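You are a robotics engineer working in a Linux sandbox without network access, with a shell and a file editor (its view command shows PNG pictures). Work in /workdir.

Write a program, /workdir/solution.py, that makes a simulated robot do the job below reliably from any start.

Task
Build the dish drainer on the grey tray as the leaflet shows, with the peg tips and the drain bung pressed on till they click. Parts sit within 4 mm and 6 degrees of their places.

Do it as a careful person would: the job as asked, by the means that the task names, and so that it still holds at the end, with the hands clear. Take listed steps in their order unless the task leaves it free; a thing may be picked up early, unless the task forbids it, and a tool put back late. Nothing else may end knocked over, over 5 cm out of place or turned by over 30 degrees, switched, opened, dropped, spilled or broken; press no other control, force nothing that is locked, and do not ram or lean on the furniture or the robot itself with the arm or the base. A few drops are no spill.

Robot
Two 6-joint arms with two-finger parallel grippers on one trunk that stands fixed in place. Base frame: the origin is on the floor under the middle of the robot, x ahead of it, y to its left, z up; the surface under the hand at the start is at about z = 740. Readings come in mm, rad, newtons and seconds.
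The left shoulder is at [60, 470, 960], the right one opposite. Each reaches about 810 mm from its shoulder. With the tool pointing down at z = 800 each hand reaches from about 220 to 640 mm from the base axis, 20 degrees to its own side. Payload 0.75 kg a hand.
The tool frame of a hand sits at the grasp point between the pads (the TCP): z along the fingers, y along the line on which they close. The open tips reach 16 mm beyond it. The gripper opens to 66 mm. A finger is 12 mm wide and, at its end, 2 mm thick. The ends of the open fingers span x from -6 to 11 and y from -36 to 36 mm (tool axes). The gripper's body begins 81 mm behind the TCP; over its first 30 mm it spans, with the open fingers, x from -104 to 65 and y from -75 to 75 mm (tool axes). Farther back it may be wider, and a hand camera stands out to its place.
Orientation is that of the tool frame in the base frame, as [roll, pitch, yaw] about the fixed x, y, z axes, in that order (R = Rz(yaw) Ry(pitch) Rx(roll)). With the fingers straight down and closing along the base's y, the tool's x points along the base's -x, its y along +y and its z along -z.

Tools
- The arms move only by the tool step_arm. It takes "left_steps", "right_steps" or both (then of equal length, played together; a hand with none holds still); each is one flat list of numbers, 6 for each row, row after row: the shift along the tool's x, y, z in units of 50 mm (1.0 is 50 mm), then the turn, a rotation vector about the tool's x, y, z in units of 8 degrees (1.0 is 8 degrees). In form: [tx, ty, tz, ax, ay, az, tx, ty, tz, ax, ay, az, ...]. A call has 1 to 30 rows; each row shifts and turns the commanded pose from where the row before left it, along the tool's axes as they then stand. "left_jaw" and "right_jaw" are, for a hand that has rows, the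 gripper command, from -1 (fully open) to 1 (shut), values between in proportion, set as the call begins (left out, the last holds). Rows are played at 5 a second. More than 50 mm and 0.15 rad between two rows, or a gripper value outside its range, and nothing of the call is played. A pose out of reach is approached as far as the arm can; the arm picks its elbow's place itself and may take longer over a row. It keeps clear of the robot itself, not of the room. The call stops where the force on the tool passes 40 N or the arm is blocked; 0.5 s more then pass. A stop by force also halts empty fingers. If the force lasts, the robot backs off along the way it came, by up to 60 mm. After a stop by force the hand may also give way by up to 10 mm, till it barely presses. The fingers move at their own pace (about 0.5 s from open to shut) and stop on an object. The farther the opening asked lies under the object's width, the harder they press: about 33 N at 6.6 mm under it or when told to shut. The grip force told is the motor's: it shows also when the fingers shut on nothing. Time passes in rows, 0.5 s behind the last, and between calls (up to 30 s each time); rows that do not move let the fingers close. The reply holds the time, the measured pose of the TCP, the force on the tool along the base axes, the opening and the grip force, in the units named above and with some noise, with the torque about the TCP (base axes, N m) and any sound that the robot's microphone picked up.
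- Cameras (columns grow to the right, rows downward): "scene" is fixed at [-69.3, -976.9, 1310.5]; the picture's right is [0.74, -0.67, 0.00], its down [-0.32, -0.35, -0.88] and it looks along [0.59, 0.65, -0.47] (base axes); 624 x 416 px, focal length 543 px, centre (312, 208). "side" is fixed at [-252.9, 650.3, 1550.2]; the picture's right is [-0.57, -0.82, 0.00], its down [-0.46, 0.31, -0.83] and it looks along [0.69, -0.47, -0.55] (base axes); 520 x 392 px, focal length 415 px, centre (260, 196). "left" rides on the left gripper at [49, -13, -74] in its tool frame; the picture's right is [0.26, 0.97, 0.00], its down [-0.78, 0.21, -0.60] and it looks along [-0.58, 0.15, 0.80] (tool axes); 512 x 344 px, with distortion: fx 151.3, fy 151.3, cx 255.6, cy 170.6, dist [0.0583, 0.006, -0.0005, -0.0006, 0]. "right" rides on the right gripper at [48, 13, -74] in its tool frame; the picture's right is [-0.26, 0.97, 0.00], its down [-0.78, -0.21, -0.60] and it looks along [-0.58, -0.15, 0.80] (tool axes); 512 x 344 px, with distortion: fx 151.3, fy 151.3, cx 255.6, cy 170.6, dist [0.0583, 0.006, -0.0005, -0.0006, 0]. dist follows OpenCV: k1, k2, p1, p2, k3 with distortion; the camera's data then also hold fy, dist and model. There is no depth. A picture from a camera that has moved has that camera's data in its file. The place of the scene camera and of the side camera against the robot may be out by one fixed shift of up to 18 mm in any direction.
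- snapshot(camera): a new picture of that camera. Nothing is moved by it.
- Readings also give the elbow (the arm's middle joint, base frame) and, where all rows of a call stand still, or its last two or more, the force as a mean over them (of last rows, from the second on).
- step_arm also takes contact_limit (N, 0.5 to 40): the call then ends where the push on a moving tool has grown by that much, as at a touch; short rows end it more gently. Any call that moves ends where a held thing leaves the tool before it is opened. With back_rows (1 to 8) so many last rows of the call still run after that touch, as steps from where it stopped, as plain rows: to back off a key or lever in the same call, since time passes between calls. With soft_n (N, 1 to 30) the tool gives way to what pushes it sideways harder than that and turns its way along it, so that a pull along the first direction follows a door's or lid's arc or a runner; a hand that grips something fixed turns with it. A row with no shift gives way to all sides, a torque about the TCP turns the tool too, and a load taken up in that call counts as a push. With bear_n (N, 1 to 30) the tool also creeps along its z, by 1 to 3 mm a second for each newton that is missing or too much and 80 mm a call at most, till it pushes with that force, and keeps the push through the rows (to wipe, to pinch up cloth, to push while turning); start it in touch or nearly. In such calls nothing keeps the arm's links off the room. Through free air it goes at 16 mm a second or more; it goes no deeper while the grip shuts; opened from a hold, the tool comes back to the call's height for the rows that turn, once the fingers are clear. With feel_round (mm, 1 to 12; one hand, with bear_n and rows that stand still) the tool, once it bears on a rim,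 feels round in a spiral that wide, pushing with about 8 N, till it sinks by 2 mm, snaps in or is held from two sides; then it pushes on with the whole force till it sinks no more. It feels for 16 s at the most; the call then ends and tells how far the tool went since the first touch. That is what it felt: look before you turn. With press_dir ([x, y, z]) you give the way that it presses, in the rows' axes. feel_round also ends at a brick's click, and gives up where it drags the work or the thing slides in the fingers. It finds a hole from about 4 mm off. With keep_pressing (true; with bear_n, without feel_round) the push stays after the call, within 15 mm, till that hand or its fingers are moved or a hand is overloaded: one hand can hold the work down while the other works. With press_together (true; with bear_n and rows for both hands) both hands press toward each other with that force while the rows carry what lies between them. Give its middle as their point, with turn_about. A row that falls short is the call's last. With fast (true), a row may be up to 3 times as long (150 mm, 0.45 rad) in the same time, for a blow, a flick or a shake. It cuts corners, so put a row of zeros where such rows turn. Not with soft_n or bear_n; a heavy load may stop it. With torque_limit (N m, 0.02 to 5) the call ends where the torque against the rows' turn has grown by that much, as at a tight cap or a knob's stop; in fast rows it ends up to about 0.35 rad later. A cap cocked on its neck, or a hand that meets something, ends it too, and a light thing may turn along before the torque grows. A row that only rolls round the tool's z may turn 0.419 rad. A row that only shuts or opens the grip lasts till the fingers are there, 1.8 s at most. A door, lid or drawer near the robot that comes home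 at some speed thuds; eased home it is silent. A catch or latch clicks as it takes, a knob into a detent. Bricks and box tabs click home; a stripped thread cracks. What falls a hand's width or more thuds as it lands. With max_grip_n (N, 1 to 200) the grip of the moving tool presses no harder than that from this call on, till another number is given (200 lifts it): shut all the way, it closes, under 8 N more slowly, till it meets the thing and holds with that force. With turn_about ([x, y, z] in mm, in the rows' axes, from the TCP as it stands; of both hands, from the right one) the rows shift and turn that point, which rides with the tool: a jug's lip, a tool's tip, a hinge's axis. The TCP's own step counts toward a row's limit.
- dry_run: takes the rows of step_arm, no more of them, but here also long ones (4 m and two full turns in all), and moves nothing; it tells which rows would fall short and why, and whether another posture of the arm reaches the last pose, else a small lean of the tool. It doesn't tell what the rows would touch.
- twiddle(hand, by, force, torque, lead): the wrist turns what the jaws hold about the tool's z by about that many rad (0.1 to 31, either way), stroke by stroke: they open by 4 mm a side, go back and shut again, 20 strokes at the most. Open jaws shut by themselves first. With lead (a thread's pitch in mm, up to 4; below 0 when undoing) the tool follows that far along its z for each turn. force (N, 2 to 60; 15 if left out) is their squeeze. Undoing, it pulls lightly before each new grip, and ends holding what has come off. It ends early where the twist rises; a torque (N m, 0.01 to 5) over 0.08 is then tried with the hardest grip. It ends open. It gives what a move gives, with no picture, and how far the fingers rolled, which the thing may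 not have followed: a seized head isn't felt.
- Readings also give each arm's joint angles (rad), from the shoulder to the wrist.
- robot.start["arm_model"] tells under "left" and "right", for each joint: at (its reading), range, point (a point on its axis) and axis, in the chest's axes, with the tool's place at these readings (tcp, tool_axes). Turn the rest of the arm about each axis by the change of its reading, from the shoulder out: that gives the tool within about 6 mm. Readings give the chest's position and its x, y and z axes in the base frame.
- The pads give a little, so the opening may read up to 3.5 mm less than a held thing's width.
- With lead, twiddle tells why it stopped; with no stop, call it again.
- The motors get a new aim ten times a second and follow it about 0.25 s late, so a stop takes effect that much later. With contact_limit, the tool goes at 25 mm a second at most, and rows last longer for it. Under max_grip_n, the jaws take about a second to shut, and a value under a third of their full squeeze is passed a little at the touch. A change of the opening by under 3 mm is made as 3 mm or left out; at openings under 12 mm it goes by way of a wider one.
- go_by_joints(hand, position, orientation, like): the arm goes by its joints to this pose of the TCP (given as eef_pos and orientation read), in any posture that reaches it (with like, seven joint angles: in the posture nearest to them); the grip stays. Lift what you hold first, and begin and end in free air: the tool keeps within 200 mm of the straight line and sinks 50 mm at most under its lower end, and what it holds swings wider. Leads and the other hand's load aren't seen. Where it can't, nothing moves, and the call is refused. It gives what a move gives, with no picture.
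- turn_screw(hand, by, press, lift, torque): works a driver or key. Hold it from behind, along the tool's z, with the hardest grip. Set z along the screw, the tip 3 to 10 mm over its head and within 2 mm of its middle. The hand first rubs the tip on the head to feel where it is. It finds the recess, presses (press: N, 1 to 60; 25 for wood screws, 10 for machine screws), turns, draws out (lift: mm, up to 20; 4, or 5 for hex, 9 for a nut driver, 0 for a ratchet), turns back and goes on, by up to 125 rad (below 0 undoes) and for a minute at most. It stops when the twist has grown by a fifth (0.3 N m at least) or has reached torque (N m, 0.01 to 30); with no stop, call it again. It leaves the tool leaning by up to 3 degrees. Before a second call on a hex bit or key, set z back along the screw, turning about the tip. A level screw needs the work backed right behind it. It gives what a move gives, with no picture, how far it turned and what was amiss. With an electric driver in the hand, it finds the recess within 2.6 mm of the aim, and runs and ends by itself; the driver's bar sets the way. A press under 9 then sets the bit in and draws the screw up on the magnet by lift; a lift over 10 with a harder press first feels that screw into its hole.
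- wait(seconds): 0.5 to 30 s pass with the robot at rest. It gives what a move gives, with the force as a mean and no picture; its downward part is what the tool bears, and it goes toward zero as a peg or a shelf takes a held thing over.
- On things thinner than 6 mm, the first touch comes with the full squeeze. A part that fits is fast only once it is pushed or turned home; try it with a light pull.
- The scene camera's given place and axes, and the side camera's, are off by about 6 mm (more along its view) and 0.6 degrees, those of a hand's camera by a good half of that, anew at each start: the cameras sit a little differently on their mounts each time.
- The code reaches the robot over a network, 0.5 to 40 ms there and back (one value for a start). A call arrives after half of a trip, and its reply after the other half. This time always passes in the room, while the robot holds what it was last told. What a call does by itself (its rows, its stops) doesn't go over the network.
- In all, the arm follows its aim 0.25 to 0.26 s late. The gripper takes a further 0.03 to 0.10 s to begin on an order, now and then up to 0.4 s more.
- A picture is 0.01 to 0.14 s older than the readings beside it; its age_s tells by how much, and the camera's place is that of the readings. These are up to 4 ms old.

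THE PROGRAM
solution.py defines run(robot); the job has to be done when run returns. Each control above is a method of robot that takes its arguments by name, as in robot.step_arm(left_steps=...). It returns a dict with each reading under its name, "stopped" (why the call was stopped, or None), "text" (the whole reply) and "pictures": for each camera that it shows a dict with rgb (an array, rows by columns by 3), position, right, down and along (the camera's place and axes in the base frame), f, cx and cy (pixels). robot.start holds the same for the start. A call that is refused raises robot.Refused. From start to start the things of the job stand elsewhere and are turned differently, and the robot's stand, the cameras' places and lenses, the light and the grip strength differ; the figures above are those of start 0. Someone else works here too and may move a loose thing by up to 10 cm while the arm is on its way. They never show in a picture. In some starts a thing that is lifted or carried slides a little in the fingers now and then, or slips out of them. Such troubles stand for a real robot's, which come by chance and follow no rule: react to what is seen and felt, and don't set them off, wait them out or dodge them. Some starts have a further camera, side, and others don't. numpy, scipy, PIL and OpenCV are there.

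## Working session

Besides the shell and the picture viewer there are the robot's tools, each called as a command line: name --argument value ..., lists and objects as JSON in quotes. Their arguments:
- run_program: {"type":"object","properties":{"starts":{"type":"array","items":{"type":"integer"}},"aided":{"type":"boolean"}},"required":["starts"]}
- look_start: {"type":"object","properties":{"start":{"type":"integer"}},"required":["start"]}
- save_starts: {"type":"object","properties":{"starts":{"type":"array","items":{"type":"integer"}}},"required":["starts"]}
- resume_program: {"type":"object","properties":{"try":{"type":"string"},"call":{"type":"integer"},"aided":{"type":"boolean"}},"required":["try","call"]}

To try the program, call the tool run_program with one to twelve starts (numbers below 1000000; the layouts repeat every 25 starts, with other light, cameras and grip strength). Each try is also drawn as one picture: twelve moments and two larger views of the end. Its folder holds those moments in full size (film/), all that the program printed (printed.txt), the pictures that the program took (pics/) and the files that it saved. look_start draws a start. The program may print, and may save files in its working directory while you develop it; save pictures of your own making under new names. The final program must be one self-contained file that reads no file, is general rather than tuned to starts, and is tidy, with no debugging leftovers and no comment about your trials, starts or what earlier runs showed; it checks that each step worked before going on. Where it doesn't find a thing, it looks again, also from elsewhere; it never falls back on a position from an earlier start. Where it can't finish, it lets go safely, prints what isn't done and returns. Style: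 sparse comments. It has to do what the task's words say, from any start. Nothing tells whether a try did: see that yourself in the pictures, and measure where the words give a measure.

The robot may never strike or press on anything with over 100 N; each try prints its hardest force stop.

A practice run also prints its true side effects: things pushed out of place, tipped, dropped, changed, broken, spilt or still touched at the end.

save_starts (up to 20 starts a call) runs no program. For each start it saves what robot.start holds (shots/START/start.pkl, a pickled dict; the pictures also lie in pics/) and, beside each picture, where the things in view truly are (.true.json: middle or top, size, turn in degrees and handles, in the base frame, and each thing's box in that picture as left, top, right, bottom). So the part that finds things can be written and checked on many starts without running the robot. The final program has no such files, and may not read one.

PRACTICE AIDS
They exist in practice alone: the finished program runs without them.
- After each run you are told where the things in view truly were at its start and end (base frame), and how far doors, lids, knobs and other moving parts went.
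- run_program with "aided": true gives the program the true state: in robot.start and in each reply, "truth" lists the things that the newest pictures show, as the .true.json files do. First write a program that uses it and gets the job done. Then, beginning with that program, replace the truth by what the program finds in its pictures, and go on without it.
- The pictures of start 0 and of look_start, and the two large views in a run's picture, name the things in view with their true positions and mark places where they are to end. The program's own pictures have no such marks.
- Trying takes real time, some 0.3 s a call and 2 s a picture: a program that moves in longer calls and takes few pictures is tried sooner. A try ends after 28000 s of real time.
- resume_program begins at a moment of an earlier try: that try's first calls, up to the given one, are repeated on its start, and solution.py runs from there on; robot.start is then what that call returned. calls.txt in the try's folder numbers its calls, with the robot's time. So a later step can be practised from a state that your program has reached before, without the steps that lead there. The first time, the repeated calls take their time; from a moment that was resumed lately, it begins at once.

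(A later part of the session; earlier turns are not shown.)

```bash
cd /workdir; cat dev/src/k_job.py
```

```text
FLOOR = 5.0
FEELERS = np.array([(0, 0), (0, 0)] + [(np.cos(k * FULL / 6), np.sin(k * FULL / 6)) for k in (0, 3, 1, 4, 5, 2)])
DEPTHS = np.array([2.5, 5.5, 9, 14, 20, 28, 38, 48, 58])
TRIES = 10


class Fitting:
    """Lowers what an arm holds into a seat, which it enters by the given travel."""

    def __init__(self, world, arm, seat, travel):
        self.world, self.arm, self.thing, self.seat, self.travel, self.clicks = world, arm, arm.held, seat, travel, world.clicks
        self.snaps, self.viewer = self.thing.kind in SNAPPING and travel > 0, None
        self.turn = inv(seat()) @ world.offers(arm, self.thing, seat(), travel + 12, [present_grip(arm)])[1][0] @ self.thing.local

    def tool(self, height, aside=(0, 0), lean=(0, 0, 0)):
        """The tool's pose that has the thing's foot so far over its seat."""
        T = pose((*aside, height)) @ self.seat() @ self.turn
        T = spin(lean, T[:3, 3]) @ T @ inv(self.thing.local)
        if strain(self.arm, T) >= NEVER and self.miss()[2] > self.travel:
            raise Setback(f'the {self.thing.kind} is held badly')
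        return T

    def miss(self):
        return self.thing.T[:3, 3] - self.seat()[:3, 3]

    def engaged(self):
        """If the thing has got far enough into the seat."""
        return self.miss()[2] < (0.86 * self.travel if self.snaps else 0.3 * min(self.travel or 20, 20))

    def watch(self):
        self.thing.loosen(CREEP / 4)
        self.world.watch(self.arm, *[self.world.tray] * (self.travel > 0), self.thing)
        if self.viewer:
            self.world.look(self.viewer, self.world.tray, self.thing)

    def jostled(self):
        """Enters in the map that a touch may have shifted the thing and what it touched."""
        self.thing.loosen(CREEP)
        self.world.tray.loosen([0.5, 0.5, 0, 0, 0, 0.003])
        for peg in self.world.parts('peg') if self.thing.kind == 'tip' else ():
            peg.loosen([0, 0, 0, 0.015, 0.015, 0])

    def hover(self, aside, lean=(0, 0, 0)):
        """Comes to rest just over the seat's mouth."""
        self.arm.settle(self.tool(self.travel + 5, aside, lean), EZ * 6)
        self.watch()
        for _ in range(4):
            self.arm.settle(self.tool(self.travel + 2.5 + 6 * norm(lean), aside, lean), EZ * 6)
            if norm(self.miss()[:2] - aside) < (0.45 if self.travel else 3):
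                break
        self.world.trace('near', aside, self.miss(), quality([self.thing]))

    def sink(self, depths, aside, lean=(0, 0, 0), slack=2.2):
        """Goes down by steps till the thing stays behind."""
        for height in self.travel - depths:
            if height < self.miss()[2] - 0.5:
                self.world.checked(self.arm, self.arm.advance(self.tool(height, aside, lean)))
                self.world.trace('down', height, self.miss(), self.arm.force, self.arm.width)
                if self.miss()[2] > height + slack:
                    break

    def hook(self, number):
        """Dips the edge of a leaning foot into the hole, draws it against the hole's wall and rights it there."""
        arm, travel, scene, hand = self.arm, self.travel, self.world.scene(self.arm), hand_solid(self.arm.grip.opening)
        ways = about(2, np.arange(8) * FULL / 8)[:, :3, 0]
        tools = [spin(np.cross(EZ, way) * 10 * DEG, self.seat()[:3, 3] + EZ * travel) @ self.tool(travel) for way in ways]
        costs = np.array([strain(arm, T) + crowding(scene.gap(hand, T) - 4) for T in tools])
        way = ways[np.argmin(costs + min(number, 2) * self.world.random.random(8))]
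        lean, short = np.cross(EZ, way) * 10 * DEG, -2.3 * way[:2]
        self.world.glide(arm, self.tool(travel + 11, short, lean))
        self.hover(short, lean)
        self.sink(np.array([0.5, 2, 3.5]), short, lean, 1.2)
        touch, mouth, shares = self.miss()[2], self.thing.T[:3, 3], np.r_[np.linspace(0, 1, 8), 1]
        for poses, drags in (([self.tool(touch - 1.5 * s, short * (1 - s), lean) for s in shares], shares),
                             ([self.tool(touch - 1.5 - 4 * s, (0, 0), lean * (1 - s)) for s in shares], 1 - shares ** 2)):
            self.world.checked(arm, arm.bear_along(poses, np.outer(drags[1:], 2.4 * way) - 1.5 * EZ, mouth))
        arm.turning = np.sign(arm.links.solve(self.tool(travel - 8)) - arm.links.solve(self.tool(travel - 4)))

    def lower(self):
        """Tries gently, and a little aside each time, till the thing is in."""
        world, travel = self.world, self.travel
        world.come_over(self.arm, self.tool(travel + 12))
        world.travel(self.arm, self.tool(travel + 12))
        self.thing.loosen(CREEP)
        if self.snaps or self.thing.kind == 'hoop':
            self.viewer = world.call_viewer(self.arm)
        self.watch()
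        if self.snaps:
            self.arm.anchor(self.tool(travel + 8))
            world.jaws(self.arm, 0)
            self.thing.loosen([0.5, 0.2, 1, 0.01, 0.02, 0.01])
        bearing = np.arctan2(*(self.arm.camera.T - self.thing.T)[1::-1, 3]) + 0.5 * self.arm.misses
        asides = (1.6 + 1.1 * (self.arm.misses % 2)) * FEELERS[:None if travel else 2] @ about(2, bearing)[:2, :2].T
        self.arm.misses += 1
        for number, aside in enumerate(asides):
            if self.thing.kind == 'peg':
                self.hook(number)
                aside = (0, 0)
            else:
                self.hover(aside)
            self.sink(np.r_[DEPTHS[DEPTHS < travel - 2], travel + 0.5], aside)
            self.jostled()
            if self.engaged():
                return
            if self.miss()[2] < travel - 4:
                world.glide(self.arm, self.tool(travel + 6), 5)
        raise Setback(f'the {self.thing.kind} did not go in')

    def push(self, most):
        """Presses straight down, harder and harder; tells if the thing clicked."""
        world, arm, T, drift = self.world, self.arm, self.tool(0), np.zeros(3)
        for force in range(6, most + 1, 4):
            if world.clicks == self.clicks and arm.T[2, 3] > T[2, 3] - 6:
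                reply = arm.advance(pose(-drift) @ raised(T, arm.T[2, 3] - T[2, 3] - 1), arm.push_for(-EZ * force, self.thing.T[:3, 3]))
                drift += (arm.T - T)[:3, 3] * [0.6, 0.6, 0]
                world.trace('push', force, arm.T[:3, 3] - T[:3, 3], arm.force, arm.width, reply['text'])
        arm.anchor(raised(T, arm.T[2, 3] - T[2, 3]))
        self.jostled()
        return world.clicks > self.clicks

    def regrip(self):
        """Takes the thing anew after it slid in the fingers; only if it stands on its seat and cannot fall."""
        world, arm, thing = self.world, self.arm, self.thing
        thing.loosen([1, 0.2, 3, 0.01, 0.05, 0.01])
        self.watch()
        world.trace('stuck', self.miss(), thing.T[:3, 2], quality([thing]))
        if not self.engaged() or norm(self.miss()[:2]) > 2 or thing.T[2, 2] < np.cos(6 * DEG) or world.amiss(thing, 0.6):
            return False
        T = raised(self.seat(), self.miss()[2]) @ self.turn @ arm.grip.T
        world.release(arm)
        arm.settle(T, EZ * 4)
        world.jaws(arm, 0)
        world.take_up(arm, thing, arm.grip)
        return True

    def press(self):
        if not (self.push(26) or self.regrip() and self.push(34)):
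            self.world.glide(self.arm, self.tool(self.travel + 12), 5)
            raise Setback(f'the {self.thing.kind} did not click')


class Builder(Mover):
    """The steps of the leaflet."""

    def trace(self, *words):
        pass

    def list_steps(self):
        """Each step has a kind of part, its seat on the tray, how far it goes in, and the steps that it rests on."""
        def steps(kind, seats, travel, on=()):
            seats = sorted(seats, key=lambda T: -norm(carry(self.tray.T, T[:3, 3]) - self.right.links.shoulder))
            return [SimpleNamespace(kind=kind, seat=T, travel=travel, on=list(on), part=None, tries=0) for T in seats]

        rails = steps('hoop rail', [pose((D.hx, y, FLOOR)) for y in (D.hy0, D.hy1)], 17)
        peg_rail = steps('peg rail', [pose((0, D.py, FLOOR))], 17)
        hoops = steps('hoop', [pose((D.hx + x, -28, FLOOR), EZ * np.pi / 2) for x in range(-85, 86, 34)], 22, rails)
        pegs = steps('peg', [pose((x, D.py, FLOOR)) for x in (-85, 0, 85)], 24, peg_rail)
        tips = [steps('tip', [raised(peg.seat, 106.5)], 11.5, [peg])[0] for peg in pegs]
        bung = steps('bung', [pose((D.boss_x, D.boss_y, FLOOR))], 8.3)
        cup = steps('cup', [pose((D.ring_x, D.ring_y, FLOOR))], 13)
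        return rails + peg_rail + hoops + pegs + tips + bung + cup + steps('strainer', [raised(cup[0].seat, 4)], 68, cup)

    def seat(self, step):
        """Where a step's part has to go, by where the parts under it really sit."""
        T = self.tray.T @ step.seat
        moves = [under.part.T @ inv(self.tray.T @ under.seat @ nearest_turn(under.part, self.tray.T @ under.seat)) for under in step.on]
        if step.kind == 'hoop':
            feet = [carry(move, carry(self.tray.T, np.array([step.seat[0, 3], under.seat[1, 3], 25])))
                    for move, under in zip(moves, step.on)]
            across = unit((feet[0] - feet[1]) * [1, 1, 0])
            return from_axes(np.r_[np.mean(feet, 0)[:2], T[2, 3]], across * np.sign(across @ T[:3, 0]),
                             np.cross(EZ, across) * np.sign(across @ T[:3, 0]), EZ)
        mouth = T[:3, 3] + EZ * step.travel
        return pose(carry(moves[0], mouth) - mouth) @ T if moves else T

    def sits(self, step, part):
        """If the part is in its place."""
        T = self.seat(step) @ nearest_turn(part, self.seat(step))
        shift = middle(part) - carry(T, part.shape.middle)
        axes = [2] if len(TURNS[part.kind]) > 2 else [0, 2]
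        return norm(shift) < 4 and all(part.T[:3, i] @ T[:3, i] > np.cos(6 * DEG) for i in axes)

    def pin(self, step, part):
        """Enters in the map that the part is in the step's seat, with the play that it has there."""
        T, parent = self.seat(step), step.on[0].part if len(step.on) == 1 else self.tray
        local = inv(parent.T) @ T @ nearest_turn(part, T)
        tilt = 0.002 if 'rail' in part.kind else 0.025 if part.kind in ('hoop', 'peg') else 0.012
        part.attach(parent, local, [0.3, 0.3, 0.8 if part.kind in SNAPPING else 0.2, tilt, tilt, 0.003], local[:3, 3])

    def watch(self, arm, *unsure):
        """Looks, and gives up the attempt if something is not where the map has it."""
        self.look(arm, *unsure)
        for thing in unsure:
            thing.lost = thing.parent not in self.arms and self.amiss(thing, 0.55)
        for thing in self.sought() + [t for t in unsure if t.lost]:
            raise Setback(f'the {thing.kind} is not where it was')

    def sought(self):
        """The lost things, the biggest first; low ones wait till the hands are empty, since a load blocks the view."""
        lost = [t for t in self.things if t.lost and t not in self.missing]
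        busy = any(arm.held for arm in self.arms)
        return sorted((t for t in lost if not (busy and t.kind in SNAPPING)), key=lambda t: -t.shape.size)

    def come_over(self, arm, T, opening=None):
        """Stops well above a pose, to see that the way down is free."""
        self.make_room(arm, T[:3, 3])
        if norm(arm.T[:3, 3] - T[:3, 3]) > 70:
            above = arm.links.tool(arm.nearest(raised(T, 55)))
            if strain(arm, above) < NEVER and self.scene(arm).gap(loaded(arm, opening or arm.width), above) > 8:
                self.travel(arm, above, opening)
                self.watch(arm, *filter(None, [arm.held]))

    def close_on(self, arm, thing, grip, relative):
        """Brings the open hand from close by to its pose relative to the thing, and shuts it."""
        for _ in range(2):
            self.watch(arm, thing)
            shift, _ = offset(arm.T, thing.T @ relative @ BACK)
            if norm(shift) < 4:
                break
            self.glide(arm, thing.T @ relative @ BACK)
        self.glide(arm, thing.T @ relative @ pose(-EZ * 12))
        self.look(arm, thing)
        arm.settle(thing.T @ relative, -arm.T[:3, 2] * 10)
        if norm(offset(arm.T, thing.T @ relative)[0]) > 1.5:
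            arm.settle(thing.T @ relative, -arm.T[:3, 2] * 6)
        arm.anchor(thing.T @ relative)
        self.jaws(arm, 0, SQUEEZE.get(thing.kind, 200))
        if not 0.4 * grip.width < arm.width < grip.width + 4:
            self.jaws(arm, grip.opening)
            thing.lost, thing.level = thing.parent not in self.arms, 1
            raise Setback(f'the grip missed the {thing.kind}')

    def fetch(self, thing, plan):
        arm, relative = plan.arm, inv(thing.T) @ plan.tool
        self.come_over(arm, thing.T @ relative @ BACK, plan.grip.opening)
        self.travel(arm, thing.T @ relative @ BACK, plan.grip.opening)
        thing.loosen([1, 1, 0.5, 0.005, 0.005, 0.01])
        self.close_on(arm, thing, plan.grip, relative)
        T, under = arm.T, self.family([self.tray]) if self.over_tray(middle(thing)) else []
        self.take_up(arm, thing, plan.grip)
        self.glide(arm, raised(T, 32), 8)
        self.look(arm, thing)
        if any(t.lost for t in under):
            self.glide(arm, T, 5)
            self.release(arm)
            raise Setback(f'the {thing.kind} is caught')

    def hand_over(self, thing, plan):
        giver, taker, passing = plan.arm, plan.passing.taker, plan.passing
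        relative = nearest_turn(thing, giver.T @ inv(plan.grip.T)).T @ plan.grip.T @ inv(passing.giving) @ passing.taking
        self.make_room(giver, passing.giving[:3, 3])
        self.travel(giver, passing.giving)
        thing.loosen(CREEP)
        self.look(giver, thing)
        if self.whim and thing.kind == 'hoop' and self.call_viewer(giver):
            self.look(taker, thing)
        self.travel(taker, thing.T @ relative @ BACK, passing.grip.opening)
        giver.anchor()
        self.close_on(taker, thing, passing.grip, relative)
        self.jaws(giver, plan.grip.opening)
        giver.held = None
        self.take_up(taker, thing, passing.grip)
        self.glide(giver, giver.T @ BACK)
        self.look(taker, thing)
        self.park(giver)

    def release(self, arm):
        self.jaws(arm, arm.grip.opening)
        self.let_go(arm)

    def lay_down(self, arm, T):
        thing = arm.held
        Fitting(self, arm, lambda: T, 0).lower()
        self.release(arm)
        self.glide(arm, arm.T @ BACK)
        self.watch(arm, thing)

    def unload(self, arm):
        """Lays what the hand holds on a free spot of the mat, turned as it is."""
        thing, body = arm.held, loaded(arm, arm.grip.opening)
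        spots, room = self.spots(thing)
        self.back_off(arm)
        for spot in spots[np.argsort(norm(spots - middle(thing)) - 10 * room.clip(max=30))[:40]]:
            T = pose(spot - middle(thing)) @ arm.T
            T = raised(T, spot[2] + 3 - (carry(T, body.probes[:, :3])[:, 2] - body.probes[:, 3]).min())
            if max(strain(arm, T), strain(arm, raised(T, 40))) < NEVER and self.scene(arm).gap(body, T) > 2:
                self.make_room(arm, spot)
                self.travel(arm, raised(T, 40))
                self.glide(arm, T, 6)
                self.release(arm)
                thing.lost = True
                return self.glide(arm, raised(arm.T, 40))
        raise Setback(f'no room to lay the {thing.kind} down')

    def fit_in(self, arm, thing, step):
        fitting = Fitting(self, arm, lambda: self.seat(step), step.travel)
        fitting.lower()
        if fitting.snaps:
            fitting.press()
            self.clicked.add(thing)
        else:
            before = quality([thing])
            self.look(arm, self.tray, thing)
            self.trace('seated', step.kind, thing.T[:3, 3] - self.seat(step)[:3, 3], before, quality([thing]), self.sits(step, thing))
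            if self.amiss(thing, 0.55 * before) or not self.sits(step, thing):
                self.glide(arm, raised(arm.T, step.travel + 12), 5)
                raise Setback(f'the {thing.kind} gave way in the fingers')
        self.release(arm)
        self.pin(step, thing)
        self.tray.loosen([0.5, 0.5, 0, 0, 0, 0.003])
        self.glide(arm, arm.T @ BACK)
        self.look(arm, self.tray)
        self.trace('released', step.kind, thing.T[:3, 3] - self.seat(step)[:3, 3], quality([thing]), thing.shown, thing in self.clicked)
        if thing not in self.clicked and (self.amiss(thing, 0.55) or not self.sits(step, thing)):
            self.recheck(step, thing)

    def recheck(self, step, part):
        """Looks from two more sides if a part is in its seat; if not, it is lost."""
        part.lost = True
        views = self.views_of(middle(part), 45 + 0.45 * part.shape.size, 2, self.tray)
        self.pin(step, part)
        results = []
        for view in views:
            self.refit(view, part, [1, 1, 1, 0.04, 0.04, 0.01])
            results.append(copy.copy(part))
        part.lost = quality(results) < 0.5 or not self.sits(step, part)
        self.trace('rechecked', step.kind, part.T[:3, 3] - self.seat(step)[:3, 3], quality(results), len(views))

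    def free(self, kind):
        return [t for t in self.parts(kind) if not t.lost and all(t is not step.part for step in self.steps)]

    def attempt(self, step):
        """Gets a part to the step's seat, by as many stages as it takes."""
        for arm in self.arms:
            if arm.held and arm.held.kind != step.kind:
                self.unload(arm)
        for _ in range(6):
            free = [arm.held for arm in self.arms if arm.held] or sorted(self.free(step.kind), key=lambda t: (
                not self.sits(step, t), t.parent is self.holder, self.failures.get(t, 0), t.T[1, 3]))
            thing, plan = next(((t, plan) for t in free for plan in [self.plan(t, self.seat(step), step.travel + 12)] if plan), (None, None))
            if plan is None:
                self.missing -= set(self.parts(step.kind))
                for t in free:
                    if t.parent in self.arms:
                        self.unload(t.parent)
                    t.lost = True
                raise Setback(f'no {step.kind} can be brought there')
            self.failures[thing] = self.failures.get(thing, 0) + 1
            self.trace('plan', step.kind, plan)
            if plan.arm.held is not thing:
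                self.fetch(thing, plan)
            if hasattr(plan, 'passing'):
                self.hand_over(thing, plan)
            elif hasattr(plan, 'stop'):
                self.lay_down(plan.arm, plan.stop)
            else:
                return self.fit_in(plan.arm, thing, step)

    def recover(self):
        """Finds what was lost. Less is asked of a thing that shows poorly in this light."""
        for thing in self.sought():
            before = middle(thing)
            if not self.locate(thing):
                self.missing.add(thing)
            if thing.lost or norm(middle(thing) - before) < 3:
                thing.level = max(0.85 * thing.level, 0.6)

    def review(self):
        """Notes which steps are done, and returns those that are not."""
        for step in self.steps:
            if step.part and (step.part.lost or step.part.parent in [self.mat, *self.arms]):
                step.part = None
            for part in self.free(step.kind) if not step.part and all(under.part for under in step.on) else ():
                if part.parent not in self.arms and self.sits(step, part) and (part in self.clicked or step.kind not in SNAPPING):
                    step.part = part
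                    if part.parent is self.mat:
                        self.pin(step, part)
        return [step for step in self.steps if not step.part]

    def inspect(self):
        """Looks the drainer over once more; a part that does not show in its place is sought."""
        results = {step.part: [] for step in self.steps}

        def look():
            self.look(self.right, self.tray)
            for part in results:
                results[part].append(copy.copy(part))

        point = middle(self.tray) + EZ * 60
        bearing = np.arctan2(*(point - self.right.links.shoulder)[1::-1]) / DEG
        self.tour(self.right, [hand_pose(point, bearing + turn, 22, bearing + turn) @ pose((-28, 0, -150)) for turn in (-40, 0, 40)], look)
        self.trace('inspected', [round(quality(shots), 2) for shots in results.values()])
        for step in self.steps:
            shots = results[step.part]
            if step.part not in self.clicked and quality(shots) < 0.45 and sum(shot.shown for shot in shots) > 25:
                self.recheck(step, step.part)

    def build(self):
        """Does the steps in their order, each till it is done or has failed too often."""
        self.missing, self.clicked, self.failures, self.steps = set(), set(), {}, []
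        self.survey()
        self.recover()
        self.steps, inspected, shaken = self.list_steps(), False, False
        self.trace('surveyed')
        for _ in range(TRIES * len(self.steps)):
            try:
                for arm in self.arms if shaken else ():
                    self.back_off(arm)
                shaken = False
                self.recover()
                pending = self.review()
                if pending and pending[0].tries < TRIES:
                    self.whim, inspected = min(pending[0].tries, 3), False
                    pending[0].tries += 1
                    if self.tray.lost:
                        self.missing.discard(self.tray)
                    else:
                        self.attempt(pending[0])
                elif pending or inspected:
                    break
                else:
                    self.inspect()
                    inspected = True
            except (Setback, self.robot.Refused) as setback:
                self.trace('setback', str(setback))
                shaken = True

    def finish(self):
        """Frees the hands and takes them away."""
        for arm in self.arms:
            for action in (self.back_off, self.unload, self.unload, self.park, self.back_off, self.park):
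                if arm.held or action != self.unload:
                    with contextlib.suppress(Setback, self.robot.Refused):
                        action(arm)


def run(robot):
    builder = Builder(robot)
    builder.build()
    builder.finish()
    pending = builder.review()
    print('Not done: ' + ', '.join(step.kind for step in pending) if pending else 'The drainer is built.')
```

```bash
cd /workdir; cat dev/src/j_moves.py dev/src/h_world.py
```

```text
SWEEPS = {'right': [((-176, -280, 240), 0, 0, 0), ((-86, -250, 210), 15, 15, 0), ((-86, -110, 230), 70, 25, 60),
                    ((-245, -200, 190), 30, 0, 0), ((-255, -400, 190), 0, 0, 0), ((-136, -380, 160), -80, 10, -60),
                    ((-250, -600, 190), -20, 0, 0), ((-46, -560, 190), 20, 15, 0), ((20, -700, 190), 0, 20, -10),
                    ((-190, -680, 160), 0, 15, -90)],
          'left': [((-176, 80, 250), 0, 0, 0), ((-96, 80, 230), -30, 25, -30), ((-226, 0, 210), -70, 10, -70),
                   ((-255, -60, 200), -10, 0, 0), ((-156, 170, 210), 50, 20, -20), ((-250, 130, 180), 0, 0, 0)]}
SQUEEZE = {'tip': 6, 'bung': 7, 'cup': 9}
SLIDE = [3, 0.3, 3, 0.02, 0.12, 0.02]
CREEP = np.array([0.1, 0.05, 0.1, 0.003, 0.015, 0.003])
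NUDGE = [3, 3, 0.3, 0.002, 0.002, 0.025]


class Setback(Exception):
    """A step did not work and is to be tried afresh."""


class Mover(Planner):
    """Single moves, looks and searches."""

    def checked(self, arm, reply):
        """Notices a lost load and a stopped move."""
        thing = arm.held
        if thing and arm.width < 0.4 * arm.grip.width:
            self.let_go(arm)
            thing.lost = True
            raise Setback(f'the {thing.kind} slipped out')
        if reply['stopped']:
            raise Setback('a move was stopped')

    def travel(self, arm, T, opening=None):
        for care in (1, 0.4, 0.1):
            path = self.route(arm, arm.links.solve(T), max(arm.width, opening or 0), care)
            if path:
                return self.checked(arm, arm.follow(path, opening))
        raise Setback('no clear way')

    def glide(self, arm, T, step=12):
        self.checked(arm, arm.follow(arm.line(arm.T, T, step)))

    def jaws(self, arm, opening, force=200):
        return arm.play(arm.aim[None], opening, max_grip_n=force)

    def park(self, arm):
        home = hand_pose((300, arm.links.shoulder[1], 1060))
        if norm(arm.T[:3, 3] - home[:3, 3]) > 60:
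            self.travel(arm, home, None if arm.held else OPEN)

    def make_room(self, arm, point):
        """Parks the other arm if it is near the point."""
        other = self.other(arm)
        if np.sign(other.links.shoulder[1]) * (other.T[1, 3] - point[1]) < 330:
            self.park(other)

    def take_up(self, arm, thing, grip):
        """Enters in the map that the shut fingers hold the thing."""
        ideal, pinch = inv(grip.T), EZ * grip.depth
        local = inv(arm.T) @ thing.T @ nearest_turn(thing, arm.T @ ideal).T
        slide = pinch - carry(ideal @ inv(local), pinch)
        thing.attach(arm, pose(slide * [1, 0, 1]) @ ideal, [1, 0.6, 1, 0.03, 0.04, 0.03], pinch)
        arm.held, arm.grip, arm.misses = thing, grip, 0
        self.handled.add(thing.kind)

    def let_go(self, arm):
        """Enters in the map that the held thing is loose again."""
        thing, arm.held = arm.held, None
        local, thing.shape = inv(self.mat.T) @ thing.T, SHAPES[thing.kind]
        thing.attach(self.mat, local, [1.5, 1.5, 1.5, 0.02, 0.02, 0.02], local[:3, 3])

    def refit(self, view, thing, sigma):
        """Fits a thing that may have shifted, with all on it: where it was, or farther off if that matches clearly better."""
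        things, before = self.family([thing]), self.save()
        self.fit(view, things)
        plain, fitted, results = quality(things), self.save(), [(t.match, t.shown) for t in things]
        if plain > 0.9 and thing.parent not in self.arms:
            return
        self.restore(before)
        thing.loosen(sigma)
        if not self.register(view, things, 1.15, max(plain + 0.07, 0.66), 1 + (plain < 0.8)):
            self.restore(fitted if plain > 0.55 else before)
            for t, result in zip(things, results):
                t.match, t.shown = result

    def amiss(self, thing, least, showing=0):
        """If enough of a thing and all on it should have shown in the last picture, and did not match."""
        things = self.family([thing])
        return sum(t.shown for t in things) >= showing and quality(things) < least

    def look(self, arm, *unsure):
        """Corrects the map by a new picture. Loose things that no longer match are sought nearby, or else noted as lost."""
        view = arm.snapshot()
        self.tray.loosen([0.15, 0.15, 0, 0, 0, 0.0007])
        for thing in self.things:
            thing.match = thing.shown = 0
            if thing.parent in self.arms and thing.kind in SQUEEZE:
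                thing.shape = squeezed(thing.kind, min(thing.parent.width / thing.parent.grip.width + 0.07, 1))
        known = [self.mat] + self.known(self.family(unsure))
        before = self.save()
        self.fit(view, known)
        odd = [t for t in known if t.parent is self.mat and self.amiss(t, 0.58, 14 + t.shape.size / 8)
               and norm(middle(t) - view.camera.T[:3, 3]) < 250 + t.shape.size / 2]
        if odd:
            self.restore(before)
            self.fit(view, [t for t in known if t not in self.family(odd)])
        for thing in odd + list(unsure):
            self.refit(view, thing, SLIDE if thing.parent in self.arms else NUDGE)
        for thing in odd:
            thing.lost = self.amiss(thing, 0.35 if thing is self.holder else 0.5)
        return view

    def visit(self, arm, T):
        """Goes to a pose for a look; tells if it could."""
        if strain(arm, T) < NEVER and self.scene(arm).gap(loaded(arm, OPEN), T) > 15:
            try:
                self.travel(arm, T, None if arm.held else OPEN)
                return True
            except Setback:
                self.back_off(arm)
        return False

    def call_viewer(self, arm):
        """Brings the other hand up to watch the arm's load, since one camera cannot tell well how far off a thing is."""
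        T = self.side_view(arm)
        return self.other(arm) if T is not None and self.visit(self.other(arm), T) else None

    def tour(self, arm, poses, look):
        """Goes to those poses that it can, and returns what look gives at each."""
        views = []
        for T in poses:
            T = arm.links.tool(arm.nearest(T))
            with contextlib.suppress(Setback):
                self.make_room(arm, T[:3, 3])
                if self.visit(arm, T):
                    views.append(look())
        return views

    def sweep(self, arm, scatter, look):
        """Pictures of the arm's side of the mat."""
        jitter = scatter * self.random.normal(size=(len(SWEEPS[arm.hand]), 3))
        return self.tour(arm, [hand_pose(carry(self.mat.T, np.add(place, (20 * x, 40 * y, 0))), yaw + 40 * turn, lean, toward)
                               for (place, yaw, lean, toward), (x, y, turn) in zip(SWEEPS[arm.hand], jitter)], look)

    def views_of(self, point, distance, count, *unsure):
        """Frozen views of a point from different sides, taken by the arm that is best placed."""
        arm = min(self.arms, key=lambda arm: norm(point - arm.links.shoulder) + 120 * bool(arm.held))
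        bearing = np.arctan2(*(point - arm.links.shoulder)[1::-1]) / DEG
        poses, scene, body = [], self.scene(), loaded(arm, OPEN)
        for turn in self.random.uniform(-15, 15) + np.array([0, -55, 55, -25, 25, -90, 90]):
            for lean, far in itertools.product((8, 25, 42), (0, 50, 100)):
                T = hand_pose(point, bearing + turn, lean, bearing + turn / 2) @ pose((-28, 0, -distance - far))
                if len(poses) < count and strain(arm, T) < 8 and scene.gap(body, T) > 20 and T[2, 3] > 800:
                    poses.append(T)
                    break
        return self.tour(arm, poses, lambda: self.freeze(self.look(arm, *unsure)))

    def confirm(self, thing, views):
        """Takes close pictures of where a lost thing seems to be, and tells if it is there."""
        point, thing.lost = middle(thing), True
        close = self.views_of(point, 45 + 0.45 * thing.shape.size, 2)
        views += close
        reach = 25 + 0.7 * thing.shape.size
        mosaic = Mosaic(close, point - reach, point + reach, cell_for(thing))
        thing.lost = not close or self.find(thing, mosaic, 1.05 if thing.kind in SNAPPING else 0.85) < 0.66
        return not thing.lost

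    def search_in(self, thing, views, low, high, mosaic=None):
        """Seeks a lost thing in the views; what is small or not plain is checked from close by."""
        for _ in range(3):
            fitness = self.find(thing, mosaic or Mosaic(views, low, high, cell_for(thing)))
            thing.lost, mosaic = fitness < 0.85 or thing.kind in SNAPPING, None
            if not thing.lost or fitness < 0.3 or self.confirm(thing, views):
                break
        return not thing.lost

    def locate(self, thing):
        """Finds a lost thing: near where it was, or else anywhere."""
        point, reach = np.r_[middle(thing)[:2], MAT_Z], 130 + 0.6 * thing.shape.size
        views = self.views_of(point, 130 + 0.2 * thing.shape.size, 3)
        if views and self.search_in(thing, views, point - reach, point + reach):
            return True
        for arm in self.arms:
            views += self.sweep(arm, 1, lambda: self.freeze(self.look(arm)))
        return self.search_in(thing, views, self.mat.T[:2, 3] + SEARCH_LOW, self.mat.T[:2, 3] + SEARCH_HIGH)

    def back_off(self, arm):
        """Gets a hand out of touch after a mishap."""
        arm.anchor()
        if self.scene(arm).gap(loaded(arm, arm.width), arm.T) < 12:
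            goal = raised(arm.T, 35) if arm.held else arm.T @ BACK
            arm.follow(arm.line(arm.T, arm.links.tool(arm.nearest(goal)), 10))
            arm.anchor()

    def survey(self):
        """Learns the errors of both arms and finds all parts."""
        self.find_bench()
        pictures = {}
        for arm in self.arms:
            arm.anchor()
        for arm in self.arms:
            pictures[arm] = self.sweep(arm, 0, arm.snapshot)
            self.find_mount(arm, pictures[arm])
            self.calibrate(arm, pictures[arm], [self.mat, self.holder])

        def views(things):
            return [view for arm in self.arms for view in self.calibrate(arm, pictures[arm], things)]

        low, high = self.mat.T[:2, 3] + SEARCH_LOW, self.mat.T[:2, 3] + SEARCH_HIGH
        frozen = views([self.mat, self.holder])
        self.tray = self.unseen('tray')
        if self.search_in(self.tray, frozen, low, high) or self.locate(self.tray):
            self.tray.loosen([2, 2, 0, 0, 0, 0.01])
            frozen = views(self.family([self.mat]))
        mosaic = Mosaic(list(frozen), low, high)
        for kind, count in LOOSE.items():
            for _ in range(count):
                self.search_in(self.unseen(kind), frozen, low, high, mosaic)

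    def unseen(self, kind):
        thing = Thing(self, kind, self.mat, pose((-120, -350, 0)), np.ones(6))
        thing.lost = True
        return thing


def cell_for(thing):
    return 4 if thing.kind in ('tray', 'holder') else 2.5
DOWN = pose(turn=EY * np.pi)
HOOP_SLOTS = [pose((0, y, 4)) for y in range(-85, 86, 34)]
PEG_SLOTS = [pose((-126, y, 4)) for y in (-65, 0, 65)]
LOOSE = {'cup': 1, 'strainer': 1, 'peg rail': 1, 'hoop rail': 2, 'tip': 3, 'bung': 1}
SEARCH_LOW, SEARCH_HIGH = np.array([-360, -860]), np.array([190, 230])


def hand_pose(place, yaw=0, lean=0, toward=0):
    """The tool pointing down, turned by yaw and then leaning its tip toward a bearing; in degrees."""
    axis = np.array([np.sin(toward * DEG), -np.cos(toward * DEG), 0])
    return pose(place, axis * lean * DEG) @ pose(turn=EZ * yaw * DEG) @ DOWN


def middle(thing):
    return carry(thing.T, thing.shape.middle)


def spine(kind):
    """Points well inside a thing."""
    return SHAPES[kind].middle + np.linspace(-70, 70, 5)[:, None] * EX * ('rail' in kind) + EZ * 43 * (kind == 'hoop')


def inside(T, points, low, high):
    """How far inside a rectangle of a level frame the points lie."""
    local = (points[..., :2] - T[:2, 3]) @ T[:2, :2]
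    return np.minimum(local - low, high - local).min(-1)


class World(Chart):
    """The map of the robot, the bench and the parts."""

    def __init__(self, robot):
        super().__init__()
        self.robot, self.arms, self.handled, self.clicks = robot, [], set(), 0
        self.left, self.right = self.arms = [Arm(self, hand) for hand in ('left', 'right')]
        self.mat = self.holder = self.tray = None

    def picture(self, camera):
        return self.robot.snapshot(camera=camera)['pictures'][camera]

    def call(self, tool, **arguments):
        reply = getattr(self.robot, tool)(**arguments)
        self.clicks += 'snap' in reply['text']
        for arm in self.arms:
            arm.read(reply)
        return reply

    def other(self, arm):
        return self.left if arm is self.right else self.right

    def parts(self, kind):
        return [thing for thing in self.things if thing.kind == kind]

    def family(self, things):
        """The things and all that rests on them."""
        carried = [t for t in self.things if t.parent in things and t not in things and not t.lost]
        return self.family(list(things) + carried) if carried else list(things)

    def known(self, without=()):
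        """The loose things whose places are known."""
        found = self.family([self.mat] + [arm.held for arm in self.arms if arm.held])
        return [t for t in found[1:] if t not in without]

    def on_mat(self, points):
        return inside(self.mat.T, points, (D.mat_x0, D.mat_y0), (D.mat_x1, D.mat_y1))

    def over_tray(self, points):
        return inside(self.tray.T, points, (-D.rim_x, -D.rim_y), (D.rim_x, D.rim_y)) > 0

    def find_bench(self):
        picture = self.picture('scene')
        view = View(picture, SimpleNamespace(T=camera_pose(picture)))
        T = Mosaic([view], (100, -950), (850, 550), 5).seek('bench', *RESTS['bench'][0], MAT_Z, 1)[0][1]
        self.mat = Thing(self, 'mat', None, T, [15, 15, 1, 0.0005, 0.0005, 0.015])
        self.holder = Thing(self, 'holder', self.mat, pose(), [0.7, 0.7, 0.1, 0.0005, 0.0005, 0.003])
        for kind, slots in (('hoop', HOOP_SLOTS), ('peg', PEG_SLOTS)):
            for T in slots:
                Thing(self, kind, self.holder, T, [0.5, 0.5, 0.2, 0.01, 0.01, 0.005])

    def freeze(self, view):
        """A view to seek things in: what the known things explain is left out."""
        shown = self.visible(view, [self.mat] + self.known())
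        return view.frozen(self.mat, np.vstack([view.trace(marks, inv(view.camera.T) @ t.T)[1] for t, marks in shown.items()]))

    def calibrate(self, arm, views, things):
        """Learns an arm's errors from pictures it has taken, and returns those that agree with the map, frozen."""
        now, agreed = arm.reading, []
        for view in views:
            arm.turn_to(view.reading)
            if self.register(view, things):
                agreed.append(view)
        frozen = []
        for view in agreed:
            arm.turn_to(view.reading)
            self.fit(view, things, spreads=(1.5, 1, 1), keep=False)
            frozen.append(self.freeze(view))
        arm.turn_to(now)
        return frozen

    def find_mount(self, arm, views):
        """Places the hand camera by the fingers, which stay sharp in the mean of its pictures."""
        view = copy.copy(views[0])
        view.rgb = sum(v.rgb / len(views) for v in views)
        return self.register(view, arm.fingers, good=1, least=0.55, tries=4)

    def best_views(self, thing, views, T, count):
        """The views that show most of a thing at that pose, and how much of it each would show."""
        shown = [2 * view.trace(thing.shape.marks[::2], inv(view.camera.T) @ T)[3].sum() for view in views]
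        return {views[i]: shown[i] for i in np.argsort(shown)[::-1][:count] if shown[i] > 4}

    def judge(self, thing, views, T, tilt=0, parent=None):
        """Fits a thing near a guessed pose, and tells how well it matches."""
        sigma = [2.5, 2.5, 0.3, 0.001, 0.001, 0.03] + np.array([7, 7, 22, 1, 1, 0.3]) * tilt
        back = inv((parent or self.mat).T)
        thing.attach(parent or self.mat, back @ T, sigma, carry(back @ T, thing.shape.middle))
        results, views = [], self.best_views(thing, views, T, 4)
        for view in views:
            moved = self.search(view, [thing], 700) if tilt and not results else None
            self.fit(view, [thing], moved, (3, 2, 1.5, 1))
            results.append(copy.copy(thing))
        dark = np.mean([view.darkness(thing) for view in views]) if thing.kind == 'bung' and views else 1
        return quality(results) * min(sum(result.shown for result in results) / (0.5 * sum(views.values()) + 1e-6), 1) * (0.4 + 0.6 * dark)

    def guesses(self, kind, mosaic, others):
        """Poses in which the mosaic may show a thing of that kind, the likeliest first, with a doubt for each."""
        if kind not in mosaic.guesses:
            mosaic.guesses[kind] = [
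                [(score, 0.08 * (number > 0) + 0.04 * (height > 0), self.top_outward(kind, T))
                 for score, T in mosaic.seek(kind, rest, span, self.mat.T[2, 3] + height, 10, allowed) if score > 0]
                for number, (rest, span) in enumerate(RESTS[kind]) for height, allowed in self.floors(kind, mosaic.grid)]
        ranked = []
        for peaks in mosaic.guesses[kind]:
            free = [peak for peak in peaks if others.distance(carry(peak[2], spine(kind))).min() > 2]
            ranked += [(0.03 * rank + doubt * (1 + ('rail' in kind)) - score, doubt, T) for rank, (score, doubt, T) in enumerate(free)]
        return [entry[1:] for entry in sorted(ranked, key=lambda entry: entry[0])]

    def floors(self, kind, grid):
        """The heights at which things can lie, and where."""
        on_table = (inside(self.mat.T, grid, (-305, -1200), (600, 1200)) > 0) & (kind not in ('tray', 'holder'))
        floors = [(0, self.on_mat(grid) > -15), (TABLE_Z - MAT_Z, on_table & (self.on_mat(grid) < 25))]
        if kind in self.handled:
            on_tray = self.over_tray(grid)
            floors += [(5, on_tray), (22, inside(self.holder.T, grid, (D.ho_x0, -D.ho_y), (D.ho_x1, D.ho_y)) > 0), (27, on_tray)]
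        return [(height, allowed) for height, allowed in floors if allowed.any()]

    def top_outward(self, kind, T):
        """A rail on its side is taken to have rolled off the mat."""
        flipped = 'rail' in kind and np.diff(self.on_mat(carry(T, np.outer([-20, 40], EZ))))[0] > 1
        return T @ spin(EX * np.pi, SHAPES[kind].middle) if flipped and T[2, 2] < 0.5 else T

    def postures(self, thing, views, T):
        """Out of all the ways a round thing can lean, the likeliest at the place of pose T, with a doubt for each."""
        point, views = carry(T, thing.shape.middle), self.best_views(thing, views, T, 3)
        shifts = np.mgrid[-6:7, -6:7, :1].reshape(3, -1).T * (1.2 + thing.shape.size / 30)
        found = []
        for (height, _), (rest, doubt) in itertools.product(self.floors(thing.kind, point[None]), LEANS[thing.kind]) if views else ():
            T = pose((*point[:2], self.mat.T[2, 3] + height)) @ rest
            votes, shown = map(sum, zip(*(view.votes(thing.kind, T, shifts, 1.6) for view in views)))
            found.append((votes.max() / (shown + 3) - doubt / 2, doubt, pose(shifts[votes.argmax()]) @ T))
        chosen = []
        for _, doubt, T in sorted(found, key=lambda entry: -entry[0]):
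            if len(chosen) < 7 and all(T[:3, 2] @ other[:3, 2] < 0.95 or norm(T[:3, 3] - other[:3, 3]) > 7 for _, other in chosen):
                chosen.append((doubt, T))
        return chosen

    def find(self, thing, mosaic, enough=0.8):
        """Seeks a lost thing in all the ways it can lie, and leaves it where it matches best; returns how well."""
        others, results = Solid(self.known(self.family([thing])) + [placed('room', self.mat.T)]), []

        def weigh(doubt, T, tilt=0, parent=None):
            by_leaflet = thing.kind in SNAPPING and carry(inv(self.mat.T), T[:3, 3])[0] > 85
            score = self.judge(thing, mosaic.views, T, tilt, parent) - doubt - 0.2 * by_leaflet
            free = parent or others.distance(carry(thing.T, spine(thing.kind))).min() > 0
            results.append((score * bool(free), thing.T, self.save()))

        def best():
            return max(results, key=lambda result: result[0])

        weigh(0, thing.T, 0.01, None if thing.parent is self.mat else thing.parent)
        for i, guess in enumerate(self.guesses(thing.kind, mosaic, others)[:10]):
            if i < 3 or best()[0] < 0.9:
                weigh(*guess)
        places = []
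        for _, T, _ in sorted(results, key=lambda result: -result[0]) if thing.kind not in ('tray', 'holder') else ():
            if len(places) < 3 and all(norm(carry(T, thing.shape.middle) - carry(other, thing.shape.middle)) > 15 for other in places):
                places.append(T)
                if best()[0] < 0.95:
                    weigh(0.04 + 0.06 * (thing.kind not in ROUND) + 0.06 * (T[2, 2] < 0.8), T, 0.2)
        for T in places:
            for doubt, leaning in self.postures(thing, mosaic.views, T) if thing.kind in ROUND and best()[0] < enough else ():
                weigh(doubt, leaning, 0.08)
            enough = min(enough, 0.8)
        self.restore(best()[2])
        thing.loosen([1, 1, 0, 0, 0, 0.01])
        return best()[0]
```

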